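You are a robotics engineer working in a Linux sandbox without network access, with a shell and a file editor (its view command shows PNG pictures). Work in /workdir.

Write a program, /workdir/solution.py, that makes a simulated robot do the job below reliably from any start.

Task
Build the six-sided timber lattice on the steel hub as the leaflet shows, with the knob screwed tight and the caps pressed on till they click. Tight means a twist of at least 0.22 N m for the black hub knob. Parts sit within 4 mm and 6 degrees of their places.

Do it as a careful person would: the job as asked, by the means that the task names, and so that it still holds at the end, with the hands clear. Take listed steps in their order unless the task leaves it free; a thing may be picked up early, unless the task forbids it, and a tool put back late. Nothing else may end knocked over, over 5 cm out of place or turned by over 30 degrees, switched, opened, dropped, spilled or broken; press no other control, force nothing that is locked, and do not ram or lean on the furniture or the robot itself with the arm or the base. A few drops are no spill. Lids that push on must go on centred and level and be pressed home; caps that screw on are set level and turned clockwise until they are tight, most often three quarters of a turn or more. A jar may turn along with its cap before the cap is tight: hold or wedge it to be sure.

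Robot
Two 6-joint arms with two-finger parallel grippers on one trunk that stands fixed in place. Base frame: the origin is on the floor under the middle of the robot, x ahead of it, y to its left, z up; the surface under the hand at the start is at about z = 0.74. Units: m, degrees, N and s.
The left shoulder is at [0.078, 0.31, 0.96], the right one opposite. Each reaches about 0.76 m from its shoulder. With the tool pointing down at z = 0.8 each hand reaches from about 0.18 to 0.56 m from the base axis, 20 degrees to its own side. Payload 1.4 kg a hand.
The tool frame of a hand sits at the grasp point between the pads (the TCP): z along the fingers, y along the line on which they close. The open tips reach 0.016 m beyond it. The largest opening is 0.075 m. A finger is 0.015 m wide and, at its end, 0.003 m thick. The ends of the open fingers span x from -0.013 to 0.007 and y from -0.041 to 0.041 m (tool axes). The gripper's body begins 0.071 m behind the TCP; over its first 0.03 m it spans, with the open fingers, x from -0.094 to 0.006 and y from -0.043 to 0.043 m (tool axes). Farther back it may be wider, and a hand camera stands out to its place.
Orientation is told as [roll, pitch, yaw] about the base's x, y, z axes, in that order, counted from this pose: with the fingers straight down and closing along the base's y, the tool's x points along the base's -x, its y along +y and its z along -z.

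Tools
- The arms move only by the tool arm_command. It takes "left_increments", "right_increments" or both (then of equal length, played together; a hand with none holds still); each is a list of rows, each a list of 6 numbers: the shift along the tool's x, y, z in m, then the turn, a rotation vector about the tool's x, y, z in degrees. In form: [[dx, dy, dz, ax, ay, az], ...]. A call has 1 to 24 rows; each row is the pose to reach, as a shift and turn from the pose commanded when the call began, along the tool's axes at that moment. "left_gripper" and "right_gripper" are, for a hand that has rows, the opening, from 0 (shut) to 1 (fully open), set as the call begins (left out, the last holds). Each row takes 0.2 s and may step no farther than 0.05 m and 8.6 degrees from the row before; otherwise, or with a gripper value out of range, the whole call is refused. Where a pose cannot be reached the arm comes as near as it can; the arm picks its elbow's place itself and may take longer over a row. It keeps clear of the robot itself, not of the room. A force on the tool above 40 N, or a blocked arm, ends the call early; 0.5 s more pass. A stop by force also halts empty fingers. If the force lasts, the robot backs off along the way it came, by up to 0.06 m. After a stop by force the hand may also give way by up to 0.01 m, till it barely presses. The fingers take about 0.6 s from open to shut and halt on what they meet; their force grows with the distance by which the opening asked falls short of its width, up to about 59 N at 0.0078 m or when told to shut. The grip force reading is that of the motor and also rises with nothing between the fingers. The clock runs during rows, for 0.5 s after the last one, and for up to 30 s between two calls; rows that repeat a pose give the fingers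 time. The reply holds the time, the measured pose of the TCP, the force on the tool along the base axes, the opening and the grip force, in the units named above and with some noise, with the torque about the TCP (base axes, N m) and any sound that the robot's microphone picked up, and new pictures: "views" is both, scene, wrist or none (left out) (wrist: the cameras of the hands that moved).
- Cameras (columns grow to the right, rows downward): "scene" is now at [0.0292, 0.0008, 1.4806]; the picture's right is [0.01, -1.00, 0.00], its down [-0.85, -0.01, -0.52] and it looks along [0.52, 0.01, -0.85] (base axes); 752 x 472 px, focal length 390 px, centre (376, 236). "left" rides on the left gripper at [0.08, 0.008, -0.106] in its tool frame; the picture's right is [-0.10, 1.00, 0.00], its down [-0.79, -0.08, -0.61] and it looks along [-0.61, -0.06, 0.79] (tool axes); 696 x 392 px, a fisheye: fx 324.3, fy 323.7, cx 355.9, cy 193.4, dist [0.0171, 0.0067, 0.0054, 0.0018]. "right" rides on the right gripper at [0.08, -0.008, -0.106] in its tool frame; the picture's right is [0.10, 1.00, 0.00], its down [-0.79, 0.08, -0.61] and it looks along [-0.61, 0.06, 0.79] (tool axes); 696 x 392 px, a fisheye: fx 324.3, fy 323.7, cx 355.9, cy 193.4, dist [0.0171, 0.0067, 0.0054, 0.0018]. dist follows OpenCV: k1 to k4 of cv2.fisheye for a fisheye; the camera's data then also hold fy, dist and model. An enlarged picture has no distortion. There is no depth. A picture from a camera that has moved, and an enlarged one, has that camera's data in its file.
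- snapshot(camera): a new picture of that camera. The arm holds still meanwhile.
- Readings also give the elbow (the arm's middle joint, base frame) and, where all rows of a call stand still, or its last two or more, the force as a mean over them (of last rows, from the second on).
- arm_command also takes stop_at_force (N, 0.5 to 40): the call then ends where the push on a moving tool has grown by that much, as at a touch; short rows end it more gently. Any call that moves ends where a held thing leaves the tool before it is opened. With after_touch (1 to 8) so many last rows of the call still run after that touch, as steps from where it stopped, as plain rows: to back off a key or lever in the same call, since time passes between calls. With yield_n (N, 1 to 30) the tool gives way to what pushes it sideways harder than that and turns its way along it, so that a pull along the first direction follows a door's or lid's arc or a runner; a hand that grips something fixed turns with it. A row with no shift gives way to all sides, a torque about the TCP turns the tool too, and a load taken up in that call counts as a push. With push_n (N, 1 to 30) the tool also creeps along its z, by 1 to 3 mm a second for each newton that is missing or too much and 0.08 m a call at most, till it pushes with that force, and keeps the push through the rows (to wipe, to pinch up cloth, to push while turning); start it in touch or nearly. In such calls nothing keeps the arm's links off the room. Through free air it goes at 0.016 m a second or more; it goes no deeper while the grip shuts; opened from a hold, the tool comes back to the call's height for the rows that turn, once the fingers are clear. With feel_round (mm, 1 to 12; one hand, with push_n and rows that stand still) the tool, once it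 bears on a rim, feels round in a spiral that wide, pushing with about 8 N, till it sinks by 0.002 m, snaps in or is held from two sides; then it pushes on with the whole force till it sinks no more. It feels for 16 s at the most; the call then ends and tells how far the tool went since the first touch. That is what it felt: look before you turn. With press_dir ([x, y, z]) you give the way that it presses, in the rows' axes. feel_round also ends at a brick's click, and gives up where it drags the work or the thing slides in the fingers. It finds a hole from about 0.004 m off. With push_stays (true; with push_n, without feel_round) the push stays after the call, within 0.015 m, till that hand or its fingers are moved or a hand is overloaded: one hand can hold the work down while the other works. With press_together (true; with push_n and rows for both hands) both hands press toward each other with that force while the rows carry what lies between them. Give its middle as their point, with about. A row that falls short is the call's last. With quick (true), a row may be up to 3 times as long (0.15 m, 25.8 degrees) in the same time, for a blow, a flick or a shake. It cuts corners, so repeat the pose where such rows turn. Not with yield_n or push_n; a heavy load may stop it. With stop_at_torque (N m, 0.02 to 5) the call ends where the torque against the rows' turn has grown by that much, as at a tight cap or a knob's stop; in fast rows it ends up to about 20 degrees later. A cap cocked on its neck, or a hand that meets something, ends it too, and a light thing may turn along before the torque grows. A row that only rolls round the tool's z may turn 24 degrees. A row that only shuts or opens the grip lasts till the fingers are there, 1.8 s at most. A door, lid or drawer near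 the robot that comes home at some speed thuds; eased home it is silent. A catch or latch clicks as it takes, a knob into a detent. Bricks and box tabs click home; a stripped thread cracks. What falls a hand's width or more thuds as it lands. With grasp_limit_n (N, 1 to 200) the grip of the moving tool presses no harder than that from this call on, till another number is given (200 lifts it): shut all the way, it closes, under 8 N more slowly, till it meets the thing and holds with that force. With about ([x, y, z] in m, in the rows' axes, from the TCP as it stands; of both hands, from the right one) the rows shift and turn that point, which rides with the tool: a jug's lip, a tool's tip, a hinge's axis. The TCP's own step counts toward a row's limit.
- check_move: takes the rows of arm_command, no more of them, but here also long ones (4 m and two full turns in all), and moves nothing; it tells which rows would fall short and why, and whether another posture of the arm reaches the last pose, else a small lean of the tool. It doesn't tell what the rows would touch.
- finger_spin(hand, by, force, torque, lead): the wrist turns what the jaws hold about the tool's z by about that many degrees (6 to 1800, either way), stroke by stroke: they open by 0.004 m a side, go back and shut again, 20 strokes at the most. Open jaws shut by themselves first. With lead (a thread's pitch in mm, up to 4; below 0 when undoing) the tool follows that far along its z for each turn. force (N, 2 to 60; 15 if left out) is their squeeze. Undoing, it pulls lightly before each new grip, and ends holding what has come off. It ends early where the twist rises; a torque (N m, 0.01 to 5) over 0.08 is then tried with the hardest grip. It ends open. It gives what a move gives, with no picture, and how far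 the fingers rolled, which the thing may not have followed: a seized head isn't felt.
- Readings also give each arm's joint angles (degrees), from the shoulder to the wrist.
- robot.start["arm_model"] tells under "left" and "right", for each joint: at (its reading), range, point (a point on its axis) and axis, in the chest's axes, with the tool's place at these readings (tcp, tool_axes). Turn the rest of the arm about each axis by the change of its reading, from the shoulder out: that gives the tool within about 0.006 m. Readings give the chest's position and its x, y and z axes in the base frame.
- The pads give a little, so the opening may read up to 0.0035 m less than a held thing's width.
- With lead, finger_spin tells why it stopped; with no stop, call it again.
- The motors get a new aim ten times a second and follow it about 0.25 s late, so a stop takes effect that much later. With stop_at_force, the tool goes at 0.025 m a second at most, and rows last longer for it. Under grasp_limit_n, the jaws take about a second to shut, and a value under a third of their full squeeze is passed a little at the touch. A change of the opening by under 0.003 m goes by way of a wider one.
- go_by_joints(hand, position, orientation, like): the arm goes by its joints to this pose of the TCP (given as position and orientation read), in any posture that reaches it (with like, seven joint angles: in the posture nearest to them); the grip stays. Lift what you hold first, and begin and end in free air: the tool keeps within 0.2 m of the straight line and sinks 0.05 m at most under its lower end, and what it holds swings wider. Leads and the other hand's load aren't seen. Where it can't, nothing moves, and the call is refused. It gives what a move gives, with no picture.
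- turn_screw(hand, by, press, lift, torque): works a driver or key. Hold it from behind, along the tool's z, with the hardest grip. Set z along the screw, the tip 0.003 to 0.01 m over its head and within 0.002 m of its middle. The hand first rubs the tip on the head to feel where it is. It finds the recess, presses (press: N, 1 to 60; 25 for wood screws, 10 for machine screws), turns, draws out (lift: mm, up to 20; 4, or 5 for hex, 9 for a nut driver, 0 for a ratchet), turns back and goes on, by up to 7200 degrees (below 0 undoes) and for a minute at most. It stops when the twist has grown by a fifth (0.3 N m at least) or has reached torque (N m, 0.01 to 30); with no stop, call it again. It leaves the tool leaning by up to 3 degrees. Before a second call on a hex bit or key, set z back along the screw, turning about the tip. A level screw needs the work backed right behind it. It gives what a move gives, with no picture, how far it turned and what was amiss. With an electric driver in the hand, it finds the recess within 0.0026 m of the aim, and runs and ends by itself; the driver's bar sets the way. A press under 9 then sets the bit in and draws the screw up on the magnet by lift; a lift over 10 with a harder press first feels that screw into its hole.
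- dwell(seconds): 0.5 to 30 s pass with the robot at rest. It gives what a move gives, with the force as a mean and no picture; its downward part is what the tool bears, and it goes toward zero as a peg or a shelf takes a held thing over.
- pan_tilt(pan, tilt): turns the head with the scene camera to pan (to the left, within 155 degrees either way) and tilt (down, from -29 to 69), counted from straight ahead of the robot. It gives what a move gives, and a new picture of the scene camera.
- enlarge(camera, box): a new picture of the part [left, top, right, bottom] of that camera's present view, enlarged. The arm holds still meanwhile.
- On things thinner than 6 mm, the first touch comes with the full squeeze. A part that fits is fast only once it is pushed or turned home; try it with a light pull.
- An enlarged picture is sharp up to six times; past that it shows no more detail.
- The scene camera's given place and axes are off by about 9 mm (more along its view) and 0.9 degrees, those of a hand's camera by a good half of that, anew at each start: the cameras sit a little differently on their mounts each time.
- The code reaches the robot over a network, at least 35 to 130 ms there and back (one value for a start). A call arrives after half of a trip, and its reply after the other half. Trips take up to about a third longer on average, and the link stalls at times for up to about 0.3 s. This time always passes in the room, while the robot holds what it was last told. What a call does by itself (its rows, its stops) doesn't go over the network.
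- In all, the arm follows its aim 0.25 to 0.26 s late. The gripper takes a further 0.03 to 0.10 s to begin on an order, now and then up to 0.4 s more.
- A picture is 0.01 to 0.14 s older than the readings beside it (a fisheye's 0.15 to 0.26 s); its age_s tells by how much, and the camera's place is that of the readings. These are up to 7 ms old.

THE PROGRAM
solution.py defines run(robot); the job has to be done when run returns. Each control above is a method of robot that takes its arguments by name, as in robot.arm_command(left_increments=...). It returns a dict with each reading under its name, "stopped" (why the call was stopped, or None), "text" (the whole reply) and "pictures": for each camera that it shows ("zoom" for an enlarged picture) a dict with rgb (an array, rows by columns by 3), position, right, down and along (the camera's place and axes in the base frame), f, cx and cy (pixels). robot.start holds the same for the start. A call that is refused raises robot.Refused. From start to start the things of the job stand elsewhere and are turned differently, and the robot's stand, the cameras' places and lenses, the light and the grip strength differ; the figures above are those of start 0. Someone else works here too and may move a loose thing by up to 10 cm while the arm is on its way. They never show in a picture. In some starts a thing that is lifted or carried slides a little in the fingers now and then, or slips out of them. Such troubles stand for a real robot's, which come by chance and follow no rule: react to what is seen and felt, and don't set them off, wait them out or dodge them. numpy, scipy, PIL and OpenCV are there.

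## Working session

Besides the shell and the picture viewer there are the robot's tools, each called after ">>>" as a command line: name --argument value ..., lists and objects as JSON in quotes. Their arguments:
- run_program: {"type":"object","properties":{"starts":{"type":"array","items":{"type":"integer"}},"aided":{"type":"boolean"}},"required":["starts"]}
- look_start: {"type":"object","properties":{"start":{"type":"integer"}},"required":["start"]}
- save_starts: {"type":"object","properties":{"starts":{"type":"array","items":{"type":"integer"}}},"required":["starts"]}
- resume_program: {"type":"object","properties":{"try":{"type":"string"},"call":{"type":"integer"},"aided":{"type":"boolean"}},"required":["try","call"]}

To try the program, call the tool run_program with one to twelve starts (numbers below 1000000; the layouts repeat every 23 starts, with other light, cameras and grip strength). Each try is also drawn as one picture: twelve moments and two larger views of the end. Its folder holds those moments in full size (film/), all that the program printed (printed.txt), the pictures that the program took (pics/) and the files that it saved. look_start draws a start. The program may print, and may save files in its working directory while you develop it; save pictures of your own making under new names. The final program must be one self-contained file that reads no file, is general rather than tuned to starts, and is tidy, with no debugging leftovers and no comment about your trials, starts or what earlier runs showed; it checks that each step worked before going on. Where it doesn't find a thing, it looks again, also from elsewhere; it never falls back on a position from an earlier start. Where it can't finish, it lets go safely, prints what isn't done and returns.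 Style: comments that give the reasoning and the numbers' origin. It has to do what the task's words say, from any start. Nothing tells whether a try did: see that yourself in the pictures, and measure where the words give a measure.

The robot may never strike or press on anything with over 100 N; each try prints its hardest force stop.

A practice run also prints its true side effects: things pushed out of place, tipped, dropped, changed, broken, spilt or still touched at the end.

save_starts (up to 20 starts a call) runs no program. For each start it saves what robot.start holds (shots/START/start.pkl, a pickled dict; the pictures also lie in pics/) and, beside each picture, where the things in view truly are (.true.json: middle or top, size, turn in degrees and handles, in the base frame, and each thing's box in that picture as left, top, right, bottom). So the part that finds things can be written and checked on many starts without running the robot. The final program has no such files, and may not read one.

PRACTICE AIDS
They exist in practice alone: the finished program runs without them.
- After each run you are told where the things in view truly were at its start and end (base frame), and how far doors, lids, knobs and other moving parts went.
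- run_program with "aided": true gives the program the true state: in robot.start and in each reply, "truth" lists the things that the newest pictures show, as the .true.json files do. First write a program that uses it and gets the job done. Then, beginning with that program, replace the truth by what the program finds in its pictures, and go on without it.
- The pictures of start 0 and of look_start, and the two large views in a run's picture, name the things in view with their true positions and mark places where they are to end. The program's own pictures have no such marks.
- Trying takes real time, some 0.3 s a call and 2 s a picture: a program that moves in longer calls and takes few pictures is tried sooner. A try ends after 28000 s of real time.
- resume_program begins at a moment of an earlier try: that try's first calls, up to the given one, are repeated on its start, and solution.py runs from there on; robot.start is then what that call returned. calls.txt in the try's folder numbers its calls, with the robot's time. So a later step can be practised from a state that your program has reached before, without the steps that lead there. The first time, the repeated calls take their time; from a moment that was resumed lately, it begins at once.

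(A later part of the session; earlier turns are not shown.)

```bash
cd /workdir; cat src/a50*.py src/a60*.py src/a70*.py
```

```text
# ----------------------------------------------------------------------------
# The arms' kinematics
# ----------------------------------------------------------------------------

class Linkage:
    """One arm as robot.start["arm_model"] describes it, in the base frame."""

    def __init__(self, start, hand):
        model = start["arm_model"][hand]
        chest = pose(np.array(start["chest axes"]).T, start["chest position"])
        self.used = [i for i, (low, high) in enumerate(model["range"]) if high > low]
        self.zero = np.radians(model["at"])[self.used]
        self.low, self.high = np.radians(model["range"])[self.used].T
        self.points = apply(chest, model["point"])[self.used]
        self.axes = unit(np.array(model["axis"])[self.used] @ chest[:3, :3].T)
        u, _, vt = np.linalg.svd(np.array(model["tool_axes"]).T)
        self.tool = chest @ pose(u @ vt, model["tcp"])
        # Stretched straight up, the arm shows the lengths that the closed solution needs.
        self.upright = np.array([0, 0, 0, 0, 90 * DEG, 0])
        tool, jacobian, points = self.forward(self.upright)
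        self.signs = np.sign((jacobian[3:].T * [UP, Y, Y, Y, X, UP]).sum(1))
        self.base = np.r_[points[0, :2], points[1, 2]]
        self.shoulder = points[1, 0] - points[0, 0]
        self.upper, self.fore = np.diff(points[1:4, [2, 0]], axis=0) @ (1, 1j)
        wrist = np.r_[points[5, :2], points[4, 2]]
        self.neck = wrist[2] - points[3, 2]
        self.wrist = apply(inverse(tool), wrist)

    def forward(self, joints):
        """The tool's pose, its Jacobian (shift and turn per joint), and the joints' places."""
        T, points, axes = np.eye(4), [], []
        for point, axis, angle in zip(self.points, self.axes, joints - self.zero):
            points.append(T[:3, :3] @ point + T[:3, 3])
            axes.append(T[:3, :3] @ axis)
            rotation = turn(axis * angle)
            T = T @ pose(rotation, point - rotation @ point)
        T = T @ self.tool
        points, axes = np.array(points), np.array(axes)
        return T, np.vstack([np.cross(axes, T[:3, 3] - points).T, axes.T]), points

    def solve(self, tools, errors=np.zeros(6)):
        """Joint readings, elbow up, for a stack of poses, and each one's room (in radians) to the
        nearest joint limit or to the stretched elbow; below 0 the pose is out of reach."""
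        x, y, z = (apply(tools, [self.wrist])[:, 0] - self.base).T
        azimuth = np.arctan2(y, x)
        axes = (spin(-azimuth) @ tools)[:, :3, :3]
        pitch = np.arctan2(axes[:, 0, 2], axes[:, 2, 2]) % (2 * np.pi)
        # In the arm's plane, places are complex numbers: up is real, outward imaginary.
        reach = z + 1j * (np.hypot(x, y) - self.shoulder) - self.neck * np.exp(1j * pitch)
        upper, fore = abs(self.upper), abs(self.fore)
        cosine = (abs(reach) ** 2 - upper ** 2 - fore ** 2) / (2 * upper * fore)
        bend = np.arccos(np.clip(cosine, -1, 1))
        shoulder = wrap(np.angle(reach / (upper + fore * np.exp(1j * bend)) / self.upper))
        elbow = bend - np.angle(self.fore / self.upper)
        joints = self.upright - errors + self.signs * np.c_[
            azimuth, shoulder, elbow, pitch - shoulder - elbow,
            -np.arcsin(np.clip(axes[:, 1, 2], -1, 1)), np.arctan2(axes[:, 1, 0], axes[:, 1, 1])]
        room = np.minimum(joints - self.low, self.high - joints).min(1)
        # The arm is called stretched at a bend of 8 degrees, 1 mm short of its full length.
        bend = np.where(cosine > 1, 1 - cosine, bend) - max(self.signs[2] * errors[2], 0)
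        return joints, np.minimum(room, bend - 8 * DEG)

    def angles(self, tool):
        return self.solve(tool[None])[0][0]

    def weight(self, joints, load):
        """The torques that the arm's own weight (a guess from its looks) and a load in kg put on the joints."""
        tool, jacobian, points = self.forward(joints)
        masses = np.array([1.3, 1.0, 0.4, 0.4, 0.7, load])
        places = np.array([(points[1] + points[2]) / 2, (points[2] + points[3]) / 2, points[3], points[5],
                           apply(tool, (-0.04, 0, -0.1)), tool[:3, 3]])
        levers = np.cross(places[None] - points[:, None], -9.81 * UP) * jacobian[3:].T[:, None]
        return (levers.sum(2) * (np.arange(6)[:, None] <= (1, 2, 3, 4, 5, 5))) @ masses


class Hand:
    """Where a hand truly is. The readings come from the motors; the truth differs by joint offsets,
    gear ratios, bending under weight, the place of the arm's foot, and a small rest that is the
    same for postures that are near each other. The filter learns all that from the pictures."""

    REST = spread(0.7, 0.1)
    TYPICAL = np.array([0, 30, 85, 50, 90, 0]) * DEG

    def __init__(self, belief, start, name):
        self.belief, self.name = belief, name
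        self.side = 1 if name == "left" else -1
        self.linkage = Linkage(start, name)
        self.offsets = belief.add(np.array([1, 1.2, 1.2, 3, 3, 3]) * DEG)
        self.ratios = belief.add(np.full(6, 0.008))
        self.bending = belief.add(np.array([0, 0.2, 0.25, 0.7, 0.7, 0]) * DEG)   # for each N m
        self.foot = belief.add(spread(12, 0.7))
        self.rest = belief.add(self.REST)
        self.load, self.joints = 0.0, None
        self.fingers = [Frame(belief, np.eye(4), self) for _ in FINGERS]
        for finger, kind in zip(self.fingers, FINGERS):
            finger.kind = kind
        self.read(start)
        self.camera = Frame(belief, inverse(self.reading) @ Picture(start["pictures"][name]).pose, self, spread(4, 0.4))
        self.bench = None   # the bench's colour in this hand's camera

    def read(self, reply):
        joints = np.radians(reply[self.name + "_joint angles"])[self.linkage.used]
        if self.joints is not None:
            self.belief.fade(self.rest, self.REST, np.exp(-norm(joints - self.joints) / 0.6))
        self.joints = joints
        rotation = Rotation.from_euler("xyz", reply[self.name + "_orientation"], degrees=True).as_matrix()
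        self.reading = pose(rotation @ FINGERS_DOWN, reply[self.name + "_position"])
        self.opening = reply[self.name + "_opening"]
        self.force = np.array(reply.get(self.name + "_mean force", reply[self.name + "_wrist_force"]))
        self.torque = np.array(reply[self.name + "_torque"])
        for finger, way in zip(self.fingers, (-0.5, 0.5)):
            finger.anchor = shift(y=way * self.opening)
        self.located = None

    def model(self, joints, reading, x):
        """The true pose that goes with a reading, and its twist for a change of the state."""
        linkage = self.linkage
        sweep, torques = joints - self.TYPICAL, linkage.weight(joints, self.load)
        T, jacobian, _ = linkage.forward(joints + x[self.offsets] + x[self.ratios] * sweep + x[self.bending] * torques)
        jacobian[:3] += np.cross(T[:3, 3], jacobian[3:].T).T
        foot = shift(*linkage.base)
        T = foot @ stepped(x[self.foot]) @ inverse(foot) @ T @ inverse(linkage.forward(joints)[0]) @ reading
        J = np.zeros((6, len(x)))
        J[:, self.offsets], J[:, self.ratios], J[:, self.bending] = jacobian, jacobian * sweep, jacobian * torques
        J[:, self.foot], J[:, self.rest] = twist(foot), twist(T)
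        return T @ stepped(x[self.rest]), J

    def locate(self, x):
        if self.located is None or not np.array_equal(x, self.located[0]):
            self.located = x.copy(), self.model(self.joints, self.reading, x)
        return self.located[1]

    @property
    def pose(self):
        return self.locate(self.belief.x)[0]

    def reach(self, tools):
        """Linkage.solve for true poses, with the errors of a typical posture."""
        x, linkage = self.belief.x, self.linkage
        foot = shift(*linkage.base)
        errors = x[self.offsets] + x[self.bending] * linkage.weight(self.TYPICAL, self.load)
        return linkage.solve(foot @ inverse(stepped(x[self.foot])) @ inverse(foot) @ tools, errors)

    def reading_for(self, tool):
        """The reading at which the tool truly has this pose."""
        reading = tool
        for _ in range(3):
            joints = self.linkage.angles(reading)
            reading = reading @ inverse(self.model(joints, reading, self.belief.x)[0]) @ tool
        return reading


# ----------------------------------------------------------------------------
# The bench and the leaflet that stands on it
# ----------------------------------------------------------------------------

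class Bench:
    """The bench's corners and the leaflet's foot. They are kept as pixels of the head's camera,
    so that they follow what is learnt about that camera later on."""

    CELL = 4 * MM

    def __init__(self, picture, camera):
        self.picture, self.camera = picture, camera
        xs, ys = np.arange(0.05, 1.2, self.CELL), np.arange(-1, 1, self.CELL)
        cells = np.transpose(grid(xs, ys, [TABLE]))
        pixels = self.pixels(cells)
        blue, pale, dark = (picture.sample(picture.tones[name], pixels.reshape(len(xs), -1, 2)) > 0.5
                            for name in ("bench", "lath", "spoke"))
        # A row of parts may cut the blue in two, so their colours join it up.
        joined = ndimage.binary_closing(blue | pale | dark, np.ones((3, 3)))
        blue &= self.largest(joined & picture.inside(pixels).reshape(blue.shape), 7)
        corners = cv2.boxPoints(cv2.minAreaRect(cells[blue.ravel(), :2].astype(np.float32)))
        self.corner_pixels = self.pixels(np.c_[corners, np.full(4, TABLE)])
        # The leaflet is the only thing on the bench that is more than 12 cm across. It leans
        # back, so its nearest edge in the picture is its foot.
        sheet = self.largest(~blue & (self.inside(cells[:, :2]) > 0).reshape(blue.shape), 31)
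        self.foot_pixels = None
        if sheet.any():
            columns = np.flatnonzero(sheet.any(0))
            x, y = xs[sheet.argmax(0)[columns]], ys[columns]
            near = x < np.median(x) + 0.03
            for tolerance in (15 * MM, 8 * MM, 8 * MM):
                line = np.polyfit(y[near], x[near], 1)
                near = abs(np.polyval(line, y) - x) < tolerance
            ends = y[near][[0, -1]]
            self.foot_pixels = self.pixels(np.c_[np.polyval(line, ends), ends, np.full(2, TABLE)])

    @staticmethod
    def largest(mask, width):
        """The largest patch of the mask that is at least so many cells wide."""
        labels, _ = ndimage.label(cv2.morphologyEx(mask.astype(np.uint8), cv2.MORPH_OPEN, np.ones((width, width)),
                                                   borderValue=0))
        return labels == 1 + np.argmax(np.bincount(labels.ravel(), minlength=2)[1:])

    def eye(self):
        return self.picture.pose @ stepped(self.camera.belief.x[self.camera.index])

    def pixels(self, points):
        return self.picture.project(apply(inverse(self.eye()), points))

    def corners(self):
        return self.picture.ground(self.eye(), self.corner_pixels)[:, :2]

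    def inside(self, points):
        """How far these points (x, y) are inside the bench's edges."""
        corners = self.corners()
        middles = (corners + np.roll(corners, 1, 0)) / 2
        inward = unit(corners.mean(0) - middles)
        return (points @ inward.T - (middles * inward).sum(1)).min(-1)

    def behind_leaflet(self, points):
        """How far these points (x, y) are behind the leaflet's foot, and how far between its ends."""
        if self.foot_pixels is None:
            return np.full((2,) + points.shape[:-1], -1.0)
        ends = self.picture.ground(self.eye(), self.foot_pixels)[:, :2]
        along, offsets = unit(ends[1] - ends[0]), points - ends.mean(0)
        return offsets @ (along[1], -along[0]), norm(ends[1] - ends[0]) / 2 - abs(offsets @ along)

    def in_view(self, points, camera):
        """Whether a part may be seen at these points: the leaflet's drawings of parts don't count."""
        depth, between_ends = self.behind_leaflet(points)
        eye = camera[:2, 3]
        at_foot = points + (eye - points) * (np.maximum(depth, 0) / (depth - self.behind_leaflet(eye)[0]))[:, None]
        # Rising toward the camera, the sheet covers a wedge that widens a little faster than the rays do.
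        covered = (depth > 0) & (np.maximum(between_ends, self.behind_leaflet(at_foot)[1]) > 0)
        return (self.inside(points) > 0) & ~covered

class Room:
    """What a hand can bump into."""

    FAR = 30 * MM   # larger gaps aren't told apart

    def __init__(self, bench, things):
        self.bench = bench
        self.things = {thing: (thing.kind.shape, thing.pose) for thing in things}

    def furniture_gaps(self, points):
        x, y, z = points.T
        depth, between_ends = self.bench.behind_leaflet(points[:, :2])
        # The leaflet is 0.27 m high and leans back by 30 degrees or more; 8 mm are for its fit.
        leaflet = np.max([-between_ends, (z - TABLE) * np.sin(28 * DEG) - depth * np.cos(28 * DEG), z - TABLE - 0.27], 0)
        # The robot's own plate, as check_move shows it, and whatever stands beside the bench.
        plate = np.max([x - 0.165, abs(y) - 0.43, z - 0.92], 0)
        sides = self.bench.corners()[:, 1]
        beside = np.maximum(np.minimum(y - sides.min(), sides.max() - y) + 0.1, z - 0.92)
        return np.min([leaflet - 8 * MM, plate, beside], 0)

    def part_gaps(self, points, ignore=()):
        gaps = np.full(len(points), self.FAR)
        low = np.flatnonzero(points[:, 2] < TABLE + 0.11)
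        for thing, (shape, place) in self.things.items():
            if thing not in ignore:
                near = low[norm(points[low] - apply(place, shape.middle)) < shape.radius + self.FAR]
                gaps[near] = np.minimum(gaps[near], shape.gap(apply(inverse(place), points[near])))
        return gaps

    def hand_gaps(self, arm, tools, openings, ignore=()):
        """The least gap round the hand, for each of these poses."""
        points = apply(tools, HAND_POINTS[:, :3])
        points += (np.asarray(openings).reshape(-1, 1) * HAND_POINTS[:, 3])[..., None] * tools[:, None, :3, 1]
        listed = points.reshape(-1, 3)
        gaps = np.minimum(self.furniture_gaps(listed), self.part_gaps(listed, ignore)).reshape(len(tools), -1)
        # The fingertips are meant to come near the bench.
        gaps = np.minimum(gaps, points[..., 2] - TABLE + 10 * MM * (HAND_POINTS[:, 2] > -5 * MM))
        # A degree of error in the hand's turn shows more, the farther back a point lies.
        gaps -= 0.02 * norm(HAND_POINTS[:, :3] - FINGER_TIP * UP)
        # The forearm, 0.1 m thick, runs from the wrist toward the shoulder.
        wrist = apply(tools, [arm.linkage.wrist])
        forearm = wrist + np.array([0, 0.08, 0.16, 0.24])[:, None] * unit(arm.linkage.base - wrist) * (1, 1, 0)
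        depth, between_ends = self.bench.behind_leaflet(forearm[..., :2])
        leaflet = np.maximum(-between_ends, (forearm[..., 2] - TABLE) / 2 - depth * np.cos(30 * DEG))
        return np.minimum(gaps.min(1), leaflet.min(1) - 0.05)

    def load_gaps(self, kind, places, ignore=()):
        """The least gap round a part, apart from the bench under it, for each of these poses."""
        points = apply(places, kind.shape.points).reshape(-1, 3)
        return np.minimum(self.furniture_gaps(points), self.part_gaps(points, ignore)).reshape(len(places), -1).min(1)
```

```bash
cd /workdir; cat src/a80*.py src/a90*.py
```

```text
# ----------------------------------------------------------------------------
# Grasps, seats, and the choice of the next move
# ----------------------------------------------------------------------------

PLAY = 6 * MM   # between each open finger and the part


def grasp_pose(x, y, yaw, tilt, floor):
    """The tool's pose on a part: closing level, its fingers leaning forward (away from the
    camera) by tilt, the pads' ends at x, y and their lowest corner at the height floor."""
    rotation = spin(yaw)[:3, :3] @ turn(-tilt * Y) @ FINGERS_DOWN
    height = floor + FINGER_TIP * np.cos(tilt) + 6.5 * MM * abs(np.sin(tilt))
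    return pose(rotation, np.r_[(x, y) - 11 * MM * rotation[:2, 2], height])


class Grasps:
    """The ways to hold one kind, apart from those that only differ by one of its turns.
    Costs are counted so that 1 is a little worse and 6 as bad as one more move."""

    TILTS = np.array([0, 12, -12, 24, -22, 36, 46, 54, 60, 66]) * DEG

    def __init__(self, kind, grips):
        """A grip is x, y, yaw, floor, width, cost, and the most tilt at which it can seat the part."""
        self.kind, rows = kind, []
        for (x, y, yaw, floor, width, cost, steepest), tilt in itertools.product(grips, self.TILTS):
            tool = grasp_pose(x, y, yaw, tilt, floor)
            points = apply(tool, HAND_POINTS[:, :3] + np.outer(HAND_POINTS[:, 3] * (width + PLAY), Y))
            if kind.shape.gap(points).min() > 0.5 * MM and points[HAND_POINTS[:, 2] < -20 * MM, 2].min() > 8 * MM:
                rows.append((tool, width, cost + (tilt / (30 * DEG)) ** 2, abs(tilt) <= steepest))
        self.tools, self.widths, self.costs, self.seating = map(np.array, zip(*rows))


def make_grasps():
    # Bars are best held in the middle, where a push on a peg can't swivel them between the pads.
    spoke = [(x * MM, 0, yaw, 8 * MM, 22 * MM, ((x + 15) / 35) ** 2, 40 * DEG if -32 < x < 32 else -1)
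             for x in (-62, -45, -30, -15, 0, 15, 30, 62) for yaw in (0, np.pi)]
    # By its pin a spoke can be taken from any side, and with the arm stretched out nearly level.
    spoke += [(SPOKE_PIN, 0, yaw * DEG, floor * MM, 2 * PIN_RADIUS, cost, -1)
              for yaw in range(0, 360, 20) for floor, cost in ((32, 4), (44, 6))]
    lath = [(x * MM, 0, 0, 1.5 * MM, 24 * MM, (x / 35) ** 2, 40 * DEG if abs(x) < 50 else -1) for x in range(-75, 76, 15)]
    hub = [(0, 0, yaw * DEG, PEG_TOP + 2 * MM, 2 * PIN_RADIUS, 0, -1) for yaw in (0, 15, 30, 45)]
    return {HUB: Grasps(HUB, hub), SPOKE: Grasps(SPOKE, spoke), LATH: Grasps(LATH, lath),
            KNOB: Grasps(KNOB, [(-3 * MM, 0, 0, 8 * MM, 41 * MM, 0, 0)]),
            CAP: Grasps(CAP, [(0, 0, 0, 2.5 * MM, 19 * MM, 0, 40 * DEG)])}


def make_rakes():
    """Where shut fingers can reach over a bar that lies across their way, and pull it nearer."""
    def behind(sides, floor):
        return [(x * MM, side * y * MM, side * yaw * DEG, floor, 0, (y - 20) / 4 + ((yaw - 90) / 40) ** 2, -1)
                for side in sides for x in (-60, -30, 0, 30, 60) for y in (20, 26, 32) for yaw in range(30, 151, 20)]

    return {LATH: Grasps(LATH, behind([1], 2 * MM)), SPOKE: Grasps(SPOKE, behind([1, -1], 15 * MM))}


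GRASPS, RAKES = make_grasps(), make_rakes()


class Seat:
    """A part's place on the hub, and the leaflet's step that fills it."""

    def __init__(self, step, kind, number, local, travel):
        self.step, self.kind, self.number, self.local = step, kind, number, local
        self.travel = travel   # how far the part slides down its pins
        self.part = None


def make_seats():
    seats = [Seat(3, KNOB, 0, shift(z=SPOKE_HEIGHT), STUD_TOP - SPOKE_HEIGHT)]
    for number in range(6):
        ray, layer = spin(number * 60 * DEG), number % 2
        height = SPOKE_HEIGHT + layer * LATH_HEIGHT
        chord = ray @ spin(30 * DEG) @ flat(PIN_CIRCLE * np.cos(30 * DEG), 0, 90 * DEG, height)
        seats += [Seat(2, SPOKE, number, ray @ shift(SPOKE_CIRCLE), PEG_TOP - 8.1 * MM),
                  Seat(4 + layer, LATH, number, chord, PIN_TOP - height),
                  Seat(6, CAP, number, ray @ shift(PIN_CIRCLE, 0, CAP_SEAT), PIN_TOP - CAP_SEAT)]
    return sorted(seats, key=lambda seat: seat.step)


class Move:
    """One part taken from where it lies to a seat, or to another place on the bench."""

    def __init__(self, cost, arm, part, table, grasp, taken, put, seat=None, place=None):
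        self.cost, self.arm, self.part, self.seat, self.place = cost, arm, part, seat, place
        self.setbacks = 0
        self.choice, self.width, turns = (grasp, taken), table.widths[grasp], part.kind.turns
        self.grasp = turns[taken] @ table.tools[grasp]    # the tool's pose on the part
        self.turn = turns[put] @ inverse(turns[taken])    # the part's pose on its seat or place


class Planner:
    """Chooses the next move from what is known now."""

    EXTRA_MOVE = 6
    CLEARING = LATTICE_RADIUS + 30 * MM   # the lattice, and room for a finger beside it

    def __init__(self, arms, bench, parts, seats, site=None):
        self.arms, self.bench, self.seats, self.site = arms, bench, seats, site
        self.hub = parts[0]
        self.loose = [part for part in parts[1:] if part.known and part.seat is None]
        self.room = Room(bench, [part for part in parts if part.known])
        self.takes = {}

    @staticmethod
    def postures(arm, tools):
        """The cost of the arm's posture; it must also be able to lift the tool by 3 cm."""
        shape, tools = tools.shape[:-2], tools.reshape(-1, 4, 4)
        joints, room = arm.reach(tools)
        costs = 3 * ramp(room, 35 * DEG, 0) ** 2 + (joints[:, 5] / (2 * np.pi / 3)) ** 2
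        fit = np.flatnonzero(room > 2 * DEG)
        costs[room <= 2 * DEG] = np.inf
        costs[fit[arm.reach(shift(z=0.03) @ tools[fit])[1] < 0]] = np.inf
        return costs.reshape(shape)

    def rate(self, arm, table, places, grasps, ignore=None):
        """For each place and grasp the least cost, and the turn of the part that has it. With
        ignore left out, only the arm's reach counts, not what is in the hand's way."""
        tools = places[:, None, None] @ table.kind.turns @ table.tools[grasps, None]
        costs = self.postures(arm, tools)
        fit = np.nonzero(np.isfinite(costs))
        if ignore is not None and len(fit[0]):
            widths = table.widths[grasps][fit[1]]
            gaps = np.minimum(*(self.room.hand_gaps(arm, tools[fit], widths + play, ignore) for play in (0, 2 * PLAY)))
            costs[fit] += np.where(gaps > 0, 4 * ramp(gaps, 10 * MM, 0) ** 2, np.inf)
        return costs.min(2), costs.argmin(2)

    def taking(self, arm, part):
        """The grasps with which this arm can take the part where it lies: indices, costs, turns."""
        if (arm, part) not in self.takes:
            table = GRASPS[part.kind]
            costs, turns = self.rate(arm, table, part.pose[None], np.arange(len(table.tools)), [part])
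            tools = part.kind.turns[turns[0]] @ table.tools
            for snagged in [grasp for other, grasp in part.snags if other is arm]:
                unlike = norm(tools[:, :3, 3] - snagged[:3, 3]) + 0.05 * norm(tools[:, :3, :3] - snagged[:3, :3]).max(1)
                costs += 3 * ramp(unlike, 0.04, 0)
            grasps = np.flatnonzero(np.isfinite(costs[0]))
            self.takes[arm, part] = grasps, (costs[0] + table.costs)[grasps], turns[0, grasps]
        return self.takes[arm, part]

    def seating(self, seats):
        """For each arm, seat and grasp, the cost and the turn at which the seat can be filled."""
        table, places = GRASPS[seats[0].kind], self.site @ np.array([seat.local for seat in seats])
        size = len(self.arms), len(seats), len(table.tools)
        costs, turns = np.full(size, np.inf), np.zeros(size, int)
        # What lies loose in the lattice's place will be gone by then.
        ignore = [part for part in self.loose if self.in_the_way(part)] + [self.hub] * (not self.hub_in_place())
        for k, arm in enumerate(self.arms):
            rated = self.rate(arm, table, places, np.flatnonzero(table.seating), ignore)
            costs[k][:, table.seating], turns[k][:, table.seating] = rated
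        # A hard seat has to be filled all the same, so the best way to fill it costs 2 at most.
        return costs - np.clip((costs + table.costs).min((0, 2)) - 2, 0, 50)[:, None], turns

    def hub_in_place(self):
        return norm(self.hub.pose[:2, 3] - self.site[:2, 3]) < 1e-6

    def in_the_way(self, part, radius=CLEARING):
        return norm(apply(part.pose, part.kind.shape.points)[:, :2] - self.site[:2, 3]).min() < radius

    def choose_site(self):
        """Where to build: the arms should reach all seats, and few things should have to give way."""
        front = self.bench.corners()[:, 0].min()
        # All pins must be over the bench when their caps are pressed on, and clear of the robot's plate.
        nearest = max(front + PIN_CIRCLE, 0.37)
        sites = flat(*grid(nearest + np.arange(0, 0.07, 0.015), np.arange(-0.12, 0.121, 0.02), np.arange(0, 60, 10) * DEG), TABLE)
        sites = np.concatenate([[self.hub.pose], sites])
        depth, between_ends = self.bench.behind_leaflet(sites[:, :2, 3])
        costs = self.EXTRA_MOVE * (np.arange(len(sites)) > 0) + 100 * ramp(sites[:, 0, 3], nearest - 0.001, nearest - 0.02)
        costs += 100 * ramp(np.maximum(-depth, -between_ends), 0.21, 0.15) ** 2
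        for part in self.loose:
            if part.kind is not SPOKE:
                distances = norm(apply(part.pose, part.kind.shape.points)[:, :2] - sites[:, None, :2, 3]).min(1)
                costs += self.EXTRA_MOVE * ramp(distances, self.CLEARING + 0.01, self.CLEARING - 0.005)
        for seat in self.seats:
            table = GRASPS[seat.kind]
            grasps = np.flatnonzero(table.seating & (table.costs < 2))
            side = np.sign(np.median([part.pose[1, 3] for part in self.loose if part.kind is seat.kind] or [0]))
            costs += np.min([(self.rate(arm, table, sites @ seat.local, grasps)[0] + table.costs[grasps]).min(1)
                             + self.EXTRA_MOVE * (arm.side == -side) for arm in self.arms], 0).clip(0, 50)
        # The fewer of the ways round the knob a hand can reach, the more strokes it needs.
        knob = sites[:, None] @ shift(z=SPOKE_HEIGHT) @ spin(np.arange(24) * 15 * DEG) @ GRASPS[KNOB].tools[0]
        strokes = [(arm.reach(knob.reshape(-1, 4, 4))[1] > 8 * DEG).reshape(len(sites), -1).sum(1) for arm in self.arms]
        return sites[np.argmin(costs + self.EXTRA_MOVE * ramp(np.max(strokes, 0), 12, 4))]

    def to_seat(self, seats):
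        """The best direct move onto one of the seats that are due, of a plan that fills them all."""
        parts = [part for part in self.loose if part.kind is seats[0].kind]
        moves = {}
        for arm, seat_costs, seat_turns in zip(self.arms, *self.seating(seats)):
            for row, part in enumerate(parts):
                grasps, costs, turns = self.taking(arm, part)
                for column, seat in enumerate(seats if len(grasps) else ()):
                    total = costs + seat_costs[column, grasps]
                    best, known = total.argmin(), moves.get((row, column))
                    if total[best] < (known.cost if known else 2 * self.EXTRA_MOVE):
                        moves[row, column] = Move(total[best], arm, part, GRASPS[part.kind], grasps[best], turns[best],
                                                  seat_turns[column, grasps[best]], seat=seat)
        table = np.outer(np.ones(len(parts)), [self.EXTRA_MOVE * (4 if seat.step == seats[0].step else 2) for seat in seats])
        for pair, move in moves.items():
            table[pair] = move.cost
        planned = [moves[pair] for pair in zip(*linear_sum_assignment(table)) if pair in moves]
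        due = [move for move in planned if move.seat.step == seats[0].step and self.room.load_gaps(
            move.part.kind, (self.site @ move.seat.local)[None], set(self.room.things) - set(self.loose) | {move.part}) > 5 * MM]
        return min(due, key=lambda move: move.cost - 10 * self.in_the_way(move.part), default=None)

    def to_place(self, part, places, bonus=0.0):
        """The best move of a part to one of these places on the bench, each with its own extra cost."""
        moves = []
        for arm in self.arms:
            grasps, costs, turns = self.taking(arm, part)
            keep = np.argsort(costs)[:24]
            if not len(keep) or not len(places):
                continue
            grasps, costs, turns = grasps[keep], costs[keep], turns[keep]
            extra = bonus + np.zeros(len(places))
            hopeful = np.argsort(extra + (costs + self.rate(arm, GRASPS[part.kind], places, grasps)[0]).min(1))[:12]
            put_costs, put_turns = self.rate(arm, GRASPS[part.kind], places[hopeful], grasps, [part])
            total = extra[hopeful, None] + costs + put_costs
            row, column = np.unravel_index(total.argmin(), total.shape)
            if np.isfinite(total[row, column]):
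                moves.append(Move(total[row, column], arm, part, GRASPS[part.kind], grasps[column], turns[column],
                                  put_turns[row, column], place=places[hopeful[row]]))
        return min(moves, key=lambda move: move.cost, default=None)

    def aside(self, part, due=None, shun=None):
        """A move to a free place outside the lattice's, from where the part can go straight to
        most seats of its kind, and surely to one of those of the step that is due. Around shun,
        a tool's pose, there has to be room for the hand."""
        kind, random = part.kind, np.random.default_rng(len(self.loose))
        places = flat(*random.uniform((0.22, -0.65, 0), (0.65, 0.65, 2 * np.pi), (2500, 3)).T, TABLE)
        points = apply(places, kind.shape.points)[..., :2]
        places = places[(self.bench.inside(points).min(1) > 15 * MM) & self.bench.in_view(places[:, :2, 3], self.bench.eye())
                        & (norm(points - self.site[:2, 3]).min(1) > self.CLEARING + 8 * MM)]
        gaps = self.room.load_gaps(kind, places, [part])
        places, gaps = places[gaps > 12 * MM][:400], gaps[gaps > 12 * MM][:400]
        seats = [seat for seat in self.seats if seat.kind is kind and seat.part is None]
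        onward = np.full((len(places), len(seats)), 3.0 * self.EXTRA_MOVE)
        for arm, seat_costs in zip(self.arms, self.seating(seats)[0] + GRASPS[kind].costs):
            grasps = np.flatnonzero(seat_costs.min(0) < self.EXTRA_MOVE)
            if len(grasps) and len(places):
                costs = self.rate(arm, GRASPS[kind], places, grasps)[0][:, None] + seat_costs[:, grasps]
                onward = np.minimum(onward, costs.min(2))
        distances = norm(places[:, :2, 3] - part.pose[:2, 3])
        costs = onward.mean(1) + 4 * ramp(gaps, Room.FAR, 12 * MM) + 3 * distances
        if due:
            costs += 3 * onward[:, [seat.step == due for seat in seats]].min(1)
        if shun is not None:
            costs += 20 * ramp(norm(places[:, :2, 3] - shun[:2, 3]), 0.3, 0.2)
        return self.to_place(part, places, costs)

    def put_away(self, move):
        """A move to the bench for the part that is in the hand for that move."""
        for arm in self.arms:
            grasps, turns = np.array([move.choice] * (arm is move.arm), int).reshape(-1, 2).T
            self.takes[arm, move.part] = grasps, np.zeros(len(grasps)), turns
        return self.aside(move.part)

    def make_way(self, part):
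        """A move of what keeps the hand from taking or raking this part."""
        tables = [tables[part.kind] for tables in (GRASPS, RAKES) if part.kind in tables]
        for table, arm in itertools.product(tables, self.arms):
            costs, turns = self.rate(arm, table, part.pose[None], np.arange(len(table.tools)), self.loose)
            best = np.argmin(costs[0] + table.costs)
            tool = part.pose @ part.kind.turns[turns[0, best]] @ table.tools[best]
            for other in self.loose if np.isfinite(costs[0, best]) else ():
                gap = Room(self.bench, [other]).hand_gaps(arm, tool[None], table.widths[best] + 2 * PLAY)[0]
                move = other is not part and gap < 3 * MM and self.aside(other, shun=tool)
                if move:
                    return move
        return None

    def rake(self, part):
        """A pull that brings a bar nearer; the move's place is where the bar should come to."""
        moves = []
        for arm in self.arms if part.kind in RAKES else ():
            table = RAKES[part.kind]
            grasps = np.arange(len(table.tools))
            costs, turns = self.rate(arm, table, part.pose[None], grasps, [])
            for way, length in itertools.product((0, 0.5, -0.5), (0.07, 0.04)):
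                place = shift(*apply(spin(way), length * unit((arm.linkage.base - part.pose[:3, 3]) * (1, 1, 0)))) @ part.pose
                total = costs[0] + table.costs + abs(way) - 50 * length
                total += 8 * ramp(self.room.load_gaps(part.kind, place[None], [part])[0], 10 * MM, -5 * MM)
                # The fingers must be behind the bar, as seen along the pull.
                sides = (part.kind.turns[turns[0]] @ table.tools)[:, 1, 3] * (inverse(part.pose) @ place)[1, 3]
                total[sides >= 0] = np.inf
                if np.isfinite(total.min()):
                    best = total.argmin()
                    moves.append(Move(total[best], arm, part, table, best, turns[0, best], turns[0, best], place=place))
        return min(moves, key=lambda move: move.cost, default=None)

    def next_move(self):
        """The move that is due, or None if the hand can't take any of the parts that are."""
        seats = [seat for seat in self.seats if seat.part is None]
        seats = [seat for seat in seats if seat.kind is seats[0].kind]
        if self.hub_in_place():
            blocking = [part for part in self.loose if self.in_the_way(part) and part.kind is not seats[0].kind]
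        else:
            blocking = [part for part in self.loose if self.in_the_way(part) and
                        (part.kind is not SPOKE or self.in_the_way(part, HUB_RADIUS + 15 * MM))]
        for part in blocking:
            move = self.aside(part) or self.rake(part) or self.make_way(part)
            if move:
                return move
        if not self.hub_in_place():
            return self.to_place(self.hub, self.site[None]) or self.make_way(self.hub)
        move = self.to_seat(seats)
        if move:
            return move
        parts = [part for part in self.loose if part.kind is seats[0].kind]
        parts = [part for part in parts if self.in_the_way(part)] or parts
        for moves in ((self.aside(part, seats[0].step) for part in parts), map(self.rake, parts), map(self.make_way, parts)):
            move = min(filter(None, moves), key=lambda move: move.cost, default=None)
            if move:
                return move
        return None

# ----------------------------------------------------------------------------
# Moving an arm
# ----------------------------------------------------------------------------

class Setback(Exception):
    """A step didn't work; the program has to look round and plan anew."""


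def line(a, b, step):
    """The poses after a on the straight way to b, at most step (m) apart, or a like turn."""
    way = step_of(inverse(a) @ b)
    count = int(np.ceil(max(norm(way[:3]), 0.25 * norm(way[3:]), 1e-9) / step))
    return [between(a, b, (k + 1) / count) for k in range(count)]


class Arm(Hand):
    """A soft joint only moves once its command is ahead of it by what its friction takes. So
    each joint's command leads by that much while it moves, and by the bend that a load causes."""

    SLACK = np.array([0.22, 0.38, 0.3, 0.33, 0.4, 0.35]) * DEG
    STIFFNESS = np.array([80, 80, 80, 10, 10, 10])   # N m for each radian

    def __init__(self, call, belief, start, name):
        super().__init__(belief, start, name)
        self.call = call
        self.command = self.reading   # rows count from the pose last commanded, which isn't told
        self.held, self.calibrated = None, False

    def aim(self, reading, lead=0.0, push=0.0):
        """The command that holds the tool at a reading, pushing down with that force."""
        joints = self.linkage.angles(reading)
        tool, jacobian, _ = self.linkage.forward(joints)
        # With its command more than some 13 cm ahead, the robot takes the arm for blocked.
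        push = min(push, 0.125 / norm(jacobian[:3] @ (jacobian[2] / self.STIFFNESS)))
        lead = lead + jacobian[2] * (9.81 * self.load - push) / self.STIFFNESS
        return self.linkage.forward(joints + lead)[0] @ inverse(tool) @ reading

    def play(self, commands, opening=None, **options):
        """Send these commanded poses, in as many rows and calls as the robot's limits ask for."""
        poses = [self.command]
        for command in commands:
            way = step_of(inverse(poses[-1]) @ command)
            count = int(max(norm(way[:3]) / 0.047, norm(way[3:]) / (8 * DEG))) + 1
            poses += [between(poses[-1], command, (k + 1) / count) for k in range(count)]
        if opening is not None:
            options[self.name + "_gripper"] = float(np.clip(opening / FULL_OPENING, 0, 1))
        views = options.pop("views", "none")
        for first in range(1, len(poses), 24):
            chunk = poses[first:first + 24]
            rows = [(step_of(inverse(self.command) @ T) / spread(1000, 1)).tolist() for T in chunk]
            reply = self.call("arm_command", **{self.name + "_increments": rows}, **options,
                              views=views if first + 24 >= len(poses) else "none")
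            self.command = chunk[-1]
            if reply["stopped"]:
                self.command = self.aim(self.reading)
                raise Setback(f"the {self.name} arm was stopped: {reply['stopped']}")
        return reply

    def leading(self, readings, push=0.0):
        """The commands that take the tool through these readings."""
        at, sides, commands = self.linkage.angles(self.reading), np.zeros(6), []
        for reading, joints in zip(readings, self.linkage.solve(np.array(readings))[0]):
            moving = abs(joints - at) > 0.04 * DEG
            sides, at = np.where(moving, np.sign(joints - at), sides), np.where(moving, joints, at)
            commands.append(self.aim(reading, sides * self.SLACK, push))
        return commands

    def follow(self, readings, wait=2, free=True, **options):
        """Go through these readings, wait there for so many rows, and ease off."""
        commands = self.leading(readings)
        reply = self.play(commands + commands[-1:] * wait + [self.aim(readings[-1])], **options)
        if free:   # then what the tool is off by is partly an error of the command as counted here
            self.command = between(self.command, self.aim(self.reading), 0.4)
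        return reply

    def go(self, *tools, step=12 * MM, **options):
        """Go straight through these true poses, all of them near."""
        readings = [self.reading]
        for tool in tools:
            readings += readings[-1:] + line(readings[-1], self.reading_for(tool), step)
        return self.follow(readings[2:], **options)

    def press(self, tool, force, stir=0.0, **options):
        """Bear down toward this pose with that force, stirring in a circle of that radius."""
        reading = self.reading_for(tool)
        commands = [self.aim(reading, push=force * part) for part in np.linspace(0, 1, 3 + int(force / 5))[1:]]
        for angle in np.arange(16) * 45 * DEG if stir else ():
            commands.append(shift(*apply(spin(angle), min(1, 0.4 + angle / 8) * stir * X)) @ self.aim(reading, push=force))
        return self.play(commands + [self.aim(reading, push=force)] * 2, **options)

    def relax(self, **options):
        """Stay where the tool is, without pushing."""
        return self.play(line(self.command, self.aim(self.reading), 0.02) + [self.aim(self.reading)], **options)

    def off(self, tool):
        """How far the tool is from a pose, with turns counted at 7 cm from it."""
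        way = step_of(inverse(tool) @ self.pose)
        return np.hypot(norm(way[:3]), 0.07 * norm(way[3:]))

    def settle(self, tool, tolerance, tries=3):
        for _ in range(tries):
            if self.off(tool) > tolerance:
                self.go(tool, wait=1)
        return self.off(tool)

    def grip(self, opening, **options):
        return self.play([self.command] * 3, opening, **options)

    def raised(self, tool, height, inward=0.0):
        """The tool raised by that much, and drawn in as far as asked or as its reach demands."""
        toward = (self.linkage.base - tool[:3, 3]) * (1, 1, 0)
        steps = np.clip(norm(toward) - 0.3, 0, inward) + np.arange(40) * 5 * MM
        tools = shift(*np.outer(steps, unit(toward)).T) @ shift(z=height) @ tool
        return tools[np.argmax(self.reach(tools)[1] > 3 * DEG)]

    def swing(self, stations):
        """Readings on the way by the joints through these readings, slowing down at each."""
        joints, readings = self.linkage.solve(np.array(stations))[0], []
        for a, b, first, last in zip(stations, stations[1:], joints, joints[1:]):
            length = max(norm(b[:3, 3] - a[:3, 3]) / 0.028, abs(last - first).max() / (4.5 * DEG))
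            if length > 0.02:
                count = int(length) + 2
                parts = 0.5 - 0.5 * np.cos(np.pi * np.arange(1, count) / count)
                readings += [self.linkage.forward(first + part * (last - first))[0] for part in parts] + [b]
        return readings or stations[-1:]

    def travel(self, tool, room, opening=None, **options):
        """Go to a pose in free air by the lowest way that keeps 2 cm from everything."""
        start, best = self.pose, (np.inf, None, 0)
        width = max(self.opening, opening or 0)
        for lift, inward in sorted(itertools.product((-1, 0, 0.03, 0.06, 0.1, 0.16), (0, 0.1, 0.2)), key=sum):
            top = max(start[2, 3], tool[2, 3]) + lift
            corners = [self.raised(end, max(top - end[2, 3], 0), inward) for end in (start, tool)]
            readings = self.swing([self.reading, *map(self.reading_for, corners + [tool])])
            tools = np.array([start] + [self.model(self.linkage.angles(T), T, self.belief.x)[0] for T in readings])
            gaps = room.hand_gaps(self, tools, width, [self.held])
            if self.held:
                places = tools @ self.held.local
                gaps = np.min([gaps, room.load_gaps(self.held.kind, places, [self.held]),
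                               apply(places, self.held.kind.shape.points)[..., 2].min(1) - TABLE], 0)
            # Near the ends, no more room can be asked for than they have themselves.
            wanted = np.min([gaps[end] + 0.25 * norm(tools[:, :3, 3] - tools[end, :3, 3]) for end in (0, -1)], 0)
            lack = (np.minimum(wanted, 20 * MM) - gaps).max()
            if lack < best[0]:
                best = lack, readings, gaps.min() - min(gaps[0], 0)
            if lack < 2 * MM:
                break
        if best[2] < -1 * MM:
            raise Setback(f"the {self.name} hand has no clear way")
        return self.follow(best[1], opening=opening, **options)
```

```bash
cd /workdir; cat src/b10*.py
```

```text
# ----------------------------------------------------------------------------
# Keeping track of the parts
# ----------------------------------------------------------------------------

class Workshop:
    """The robot and the parts, and the ways to look at them."""

    def __init__(self, robot):
        self.robot, self.belief = robot, Belief()
        self.head = Frame(self.belief, np.eye(4), None, spread(np.array([7, 7, 11]), 0.7))
        self.parts = [Part(self.belief, kind) for kind in KINDS for _ in range(kind.count)]
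        self.hub, self.seats = self.parts[0], make_seats()
        self.arms = [Arm(self.call, self.belief, robot.start, name) for name in ("left", "right")]
        self.bench, self.head_hues = None, None
        self.sight = None   # the newest picture of a hand's camera
        self.heard = ""     # the last sound
        self.tight = False  # whether the knob is

    def call(self, name, **arguments):
        try:
            reply = getattr(self.robot, name)(**arguments)
        except self.robot.Refused as refusal:
            raise Setback(f"{name} was refused: {refusal}") from refusal
        if "left_position" in reply:
            for arm in self.arms:
                arm.read(reply)
        self.heard = " ".join(text for text in reply["text"].splitlines() if text.startswith("heard")) or self.heard
        return reply

    def known(self):
        return [part for part in self.parts if part.known]

    def lattice(self):
        return [self.hub] + [seat.part for seat in self.seats if seat.part]

    def room(self):
        return Room(self.bench, self.known())

    def missing(self):
        return [part for part in self.parts if not part.known]

    def screens(self):
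        return {arm: PALM for arm in self.arms} | {finger: finger.kind.shape for arm in self.arms for finger in arm.fingers}

    def head_sight(self, data):
        picture = Picture(data)
        self.head.anchor = picture.pose
        self.head_hues = picture.bench_hues(picture.pose, self.head_hues)
        picture.classify(self.head_hues)
        return Sight(picture, self.head, self.known(), self.screens())

    def hand_sight(self, arm, data):
        picture = Picture(data)
        arm.bench = picture.bench_hues(picture.pose, arm.bench)
        picture.classify(arm.bench)
        return Sight(picture, arm.camera, self.known(), self.screens())

    def zoom(self, wide, point, width=200):
        """The head's view of the neighbourhood of a point, enlarged."""
        size = np.array([wide.width, wide.height])
        half = np.rint(size * width / wide.width / 2)
        middle = np.clip(np.rint(wide.project(apply(inverse(self.head.pose), point))), half, size - half)
        box = [int(edge) for edge in (*(middle - half), *(middle + half))]
        return self.head_sight(self.call("enlarge", camera="scene", box=box)["pictures"]["zoom"])

    def park(self, arm):
        """Beside the shoulder, the arm is out of the head's view and of the other arm's way."""
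        tool = flat(0.12, arm.side * 0.58, arm.side * 60 * DEG, 1.0) @ pose(FINGERS_DOWN)
        if arm.off(tool) < 0.08:
            return
        if self.bench:
            arm.travel(tool, self.room(), wait=0)
        else:
            arm.follow(arm.swing([arm.reading, arm.raised(arm.reading, max(1 - arm.reading[2, 3], 0)), tool]), wait=0)

    def lose(self, part):
        """The part isn't where it was believed to be."""
        if part.seat:
            part.seat.part = None
        if part.parent:
            part.hand_over(None)
        part.known, part.seat = False, None

    def check_lattice(self, wide):
        """Find the lattice anew, in case it has been moved, and see that no part has left it."""
        lattice = self.lattice()
        for moved in (False, True):
            if moved:
                wide.track(lattice, self.hub, [sliding(50, 20)], (len(lattice) + 1) // 2)
            close = self.zoom(wide.picture, self.hub.pose[:3, 3] + 0.03 * UP, 260)
            visible = list(close.visible(lattice))
            good = close.track(visible, self.hub, (sliding(1, 1), sliding(8, 5)), max(len(visible) // 2, 1))
            if good:
                for part in lattice[1:]:
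                    if part not in good and close.lacks(part) and not (self.tight and part.seat.step <= 3):
                        self.lose(part)
                return
        if len(lattice) > 1:
            raise Setback("the lattice isn't seen")
        self.lose(self.hub)

    def pick_out(self, sight, closer=None):
        """Look for the missing parts in a picture; closer gives a sharper one of a place in it."""
        for kind in KINDS:
            missing = [part for part in self.missing() if part.kind is kind]
            sight.things = self.known()
            places = sight.spot(kind, self.bench.in_view, len(missing) + 2) if missing else []
            pixels = [sight.picture.project(apply(inverse(sight.camera.pose), place[:3, 3])) for place in places]
            for place, pixel in zip(places, pixels):
                if missing:
                    # Each fit tells more about the camera, and so about where a pixel lies.
                    place[:3, 3] = sight.picture.ground(sight.camera.pose, pixel)
                    close = closer(apply(place, kind.shape.points)) if closer else sight
                    close.things = self.known()
                    if close.identify(missing[0], place):
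                        missing.pop(0)

    def survey(self):
        """Check all parts with the head's camera, and look for those whose places aren't known."""
        for arm in self.arms:
            self.park(arm)
        wide, close = self.head_sight(self.call("pan_tilt", pan=0, tilt=58)["pictures"]["scene"]), None
        self.bench = self.bench or Bench(wide.picture, self.head)
        if self.hub.known:
            self.check_lattice(wide)
        for part in self.known():
            if part not in self.lattice() and wide.lacks(part):
                self.lose(part)

        def closer(points):
            nonlocal close
            if close is None or not close.picture.inside(close.picture.project(apply(inverse(self.head.pose), points)), 15).all():
                close = self.zoom(wide.picture, points.mean(0))
            return close

        self.pick_out(wide, closer)

    def search(self):
        """Look for what the head doesn't find with the hands' cameras: first where it was last, then all over."""
        places = [part.pose[:2, 3] for part in self.missing() if part.pose[2, 3] > 0]
        for x, y in places + [(0.5, 0.35), (0.55, 0.1), (0.55, -0.2), (0.5, -0.5)]:
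            if self.missing():
                arm, other = self.arms[::1 if y > 0 else -1]
                self.park(other)
                dx, dy = (x, y) - arm.linkage.base[:2]
                tool = flat(x, y, np.arctan2(dy, dx), TABLE) @ pose(turn(-15 * DEG * Y) @ FINGERS_DOWN)
                self.see(arm, arm.travel(arm.raised(tool, 0.16, 0.05), self.room(), FULL_OPENING, wait=3, views="wrist"))
                self.pick_out(self.sight)

    def calibrate(self, arm):
        """Learn where the camera sits from the fingers, and the arm's errors from the parts."""
        for y, z, yaw, tilt, opening in ((0.3, 0.93, 10, 0, 75), (0.14, 0.9, -65, 15, 30), (0.3, 0.88, 45, 25, 50)):
            tool = flat(0.38, arm.side * y, arm.side * yaw * DEG, z) @ pose(turn(-tilt * DEG * Y) @ FINGERS_DOWN)
            reply = arm.travel(tool, self.room(), opening * MM, wait=4, views="wrist")
            sight = self.hand_sight(arm, reply["pictures"][arm.name])
            close = self.call("enlarge", camera=arm.name, box=[206, 110, 506, 380])["pictures"]["zoom"]
            Sight(self.hand_sight(arm, close).picture, arm.camera, arm.fingers, {arm: PALM}).fit(arm.fingers)
            sight.fit(sight.visible(self.known()), 3)
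        arm.calibrated = True

    def see(self, arm, reply=None):
        """Bring what the hand's camera shows up to date, and tell which parts it has confirmed."""
        reply = reply or arm.play([arm.command], views="wrist")
        sight, good = self.hand_sight(arm, reply["pictures"][arm.name]), {}
        if arm.held:
            good = sight.track([arm.held], arm.held, (spread(0.2, 0.2), spread(np.array([4, 0.5, 4]), 5), spread(10, 15)), level=False)
        visible = sight.visible([part for part in self.known() if part is not arm.held])
        nearest = sorted(visible, key=lambda part: norm(part.pose[:3, 3] - arm.pose[:3, 3]))
        lattice = [part for part in nearest if part in self.lattice()][:8]
        loose = [part for part in nearest if part not in self.lattice()][:10 - len(lattice)]
        for part in [self.hub] + loose:
            part.loosen(sliding(0.1, 0.1), level=True)
        good |= sight.fit(lattice + loose)
        clear = [part for part in lattice if visible[part].share > 0.5]
        if sum(part in good for part in clear) < len(clear) / 2:
            good |= sight.track(lattice, self.hub, (sliding(4, 3), sliding(15, 10)), (len(clear) + 1) // 2)
        for part in loose:
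            if part not in good and visible[part].share > 0.5:
                good |= sight.track([part], part, (sliding(4, 4), sliding(15, 15)))
        self.sight = sight
        return good

    def viewpoint(self, arm, tool, height, things):
        """A pose about that far above the tool's, from where the hand's camera shows these things best."""
        room, camera, best = self.room(), arm.camera.local, (-np.inf, None)
        picture = Picture(self.robot.start["pictures"][arm.name])
        level = spin(heading(tool @ spin(90 * DEG)))
        others = [(part.kind.shape, part.pose) for part in self.known() if part is not arm.held]
        for x, y in itertools.product((0, -0.05, 0.05), repeat=2):
            view = arm.raised(shift(*apply(level, (x, y, 0))) @ tool, height)
            if arm.reach(view[None])[1][0] < 0:
                continue
            screens = [(PALM, view)] + [(part.kind.shape, view @ part.local) for part in [*arm.fingers, arm.held] if part]
            shares = [Outline(picture, view @ camera, thing.kind, thing.pose,
                              screens + [other for other in others if other[0] is not thing.kind.shape]).share
                      for thing in things]
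            merit = min(np.mean(shares), 0.75) - 3 * np.hypot(x, y)
            merit -= 3 * ramp(room.hand_gaps(arm, view[None], arm.opening, [arm.held])[0], 15 * MM, 0)
            best = max(best, (merit, view), key=lambda pair: pair[0])
        return arm.raised(tool, height) if best[1] is None else best[1]
```

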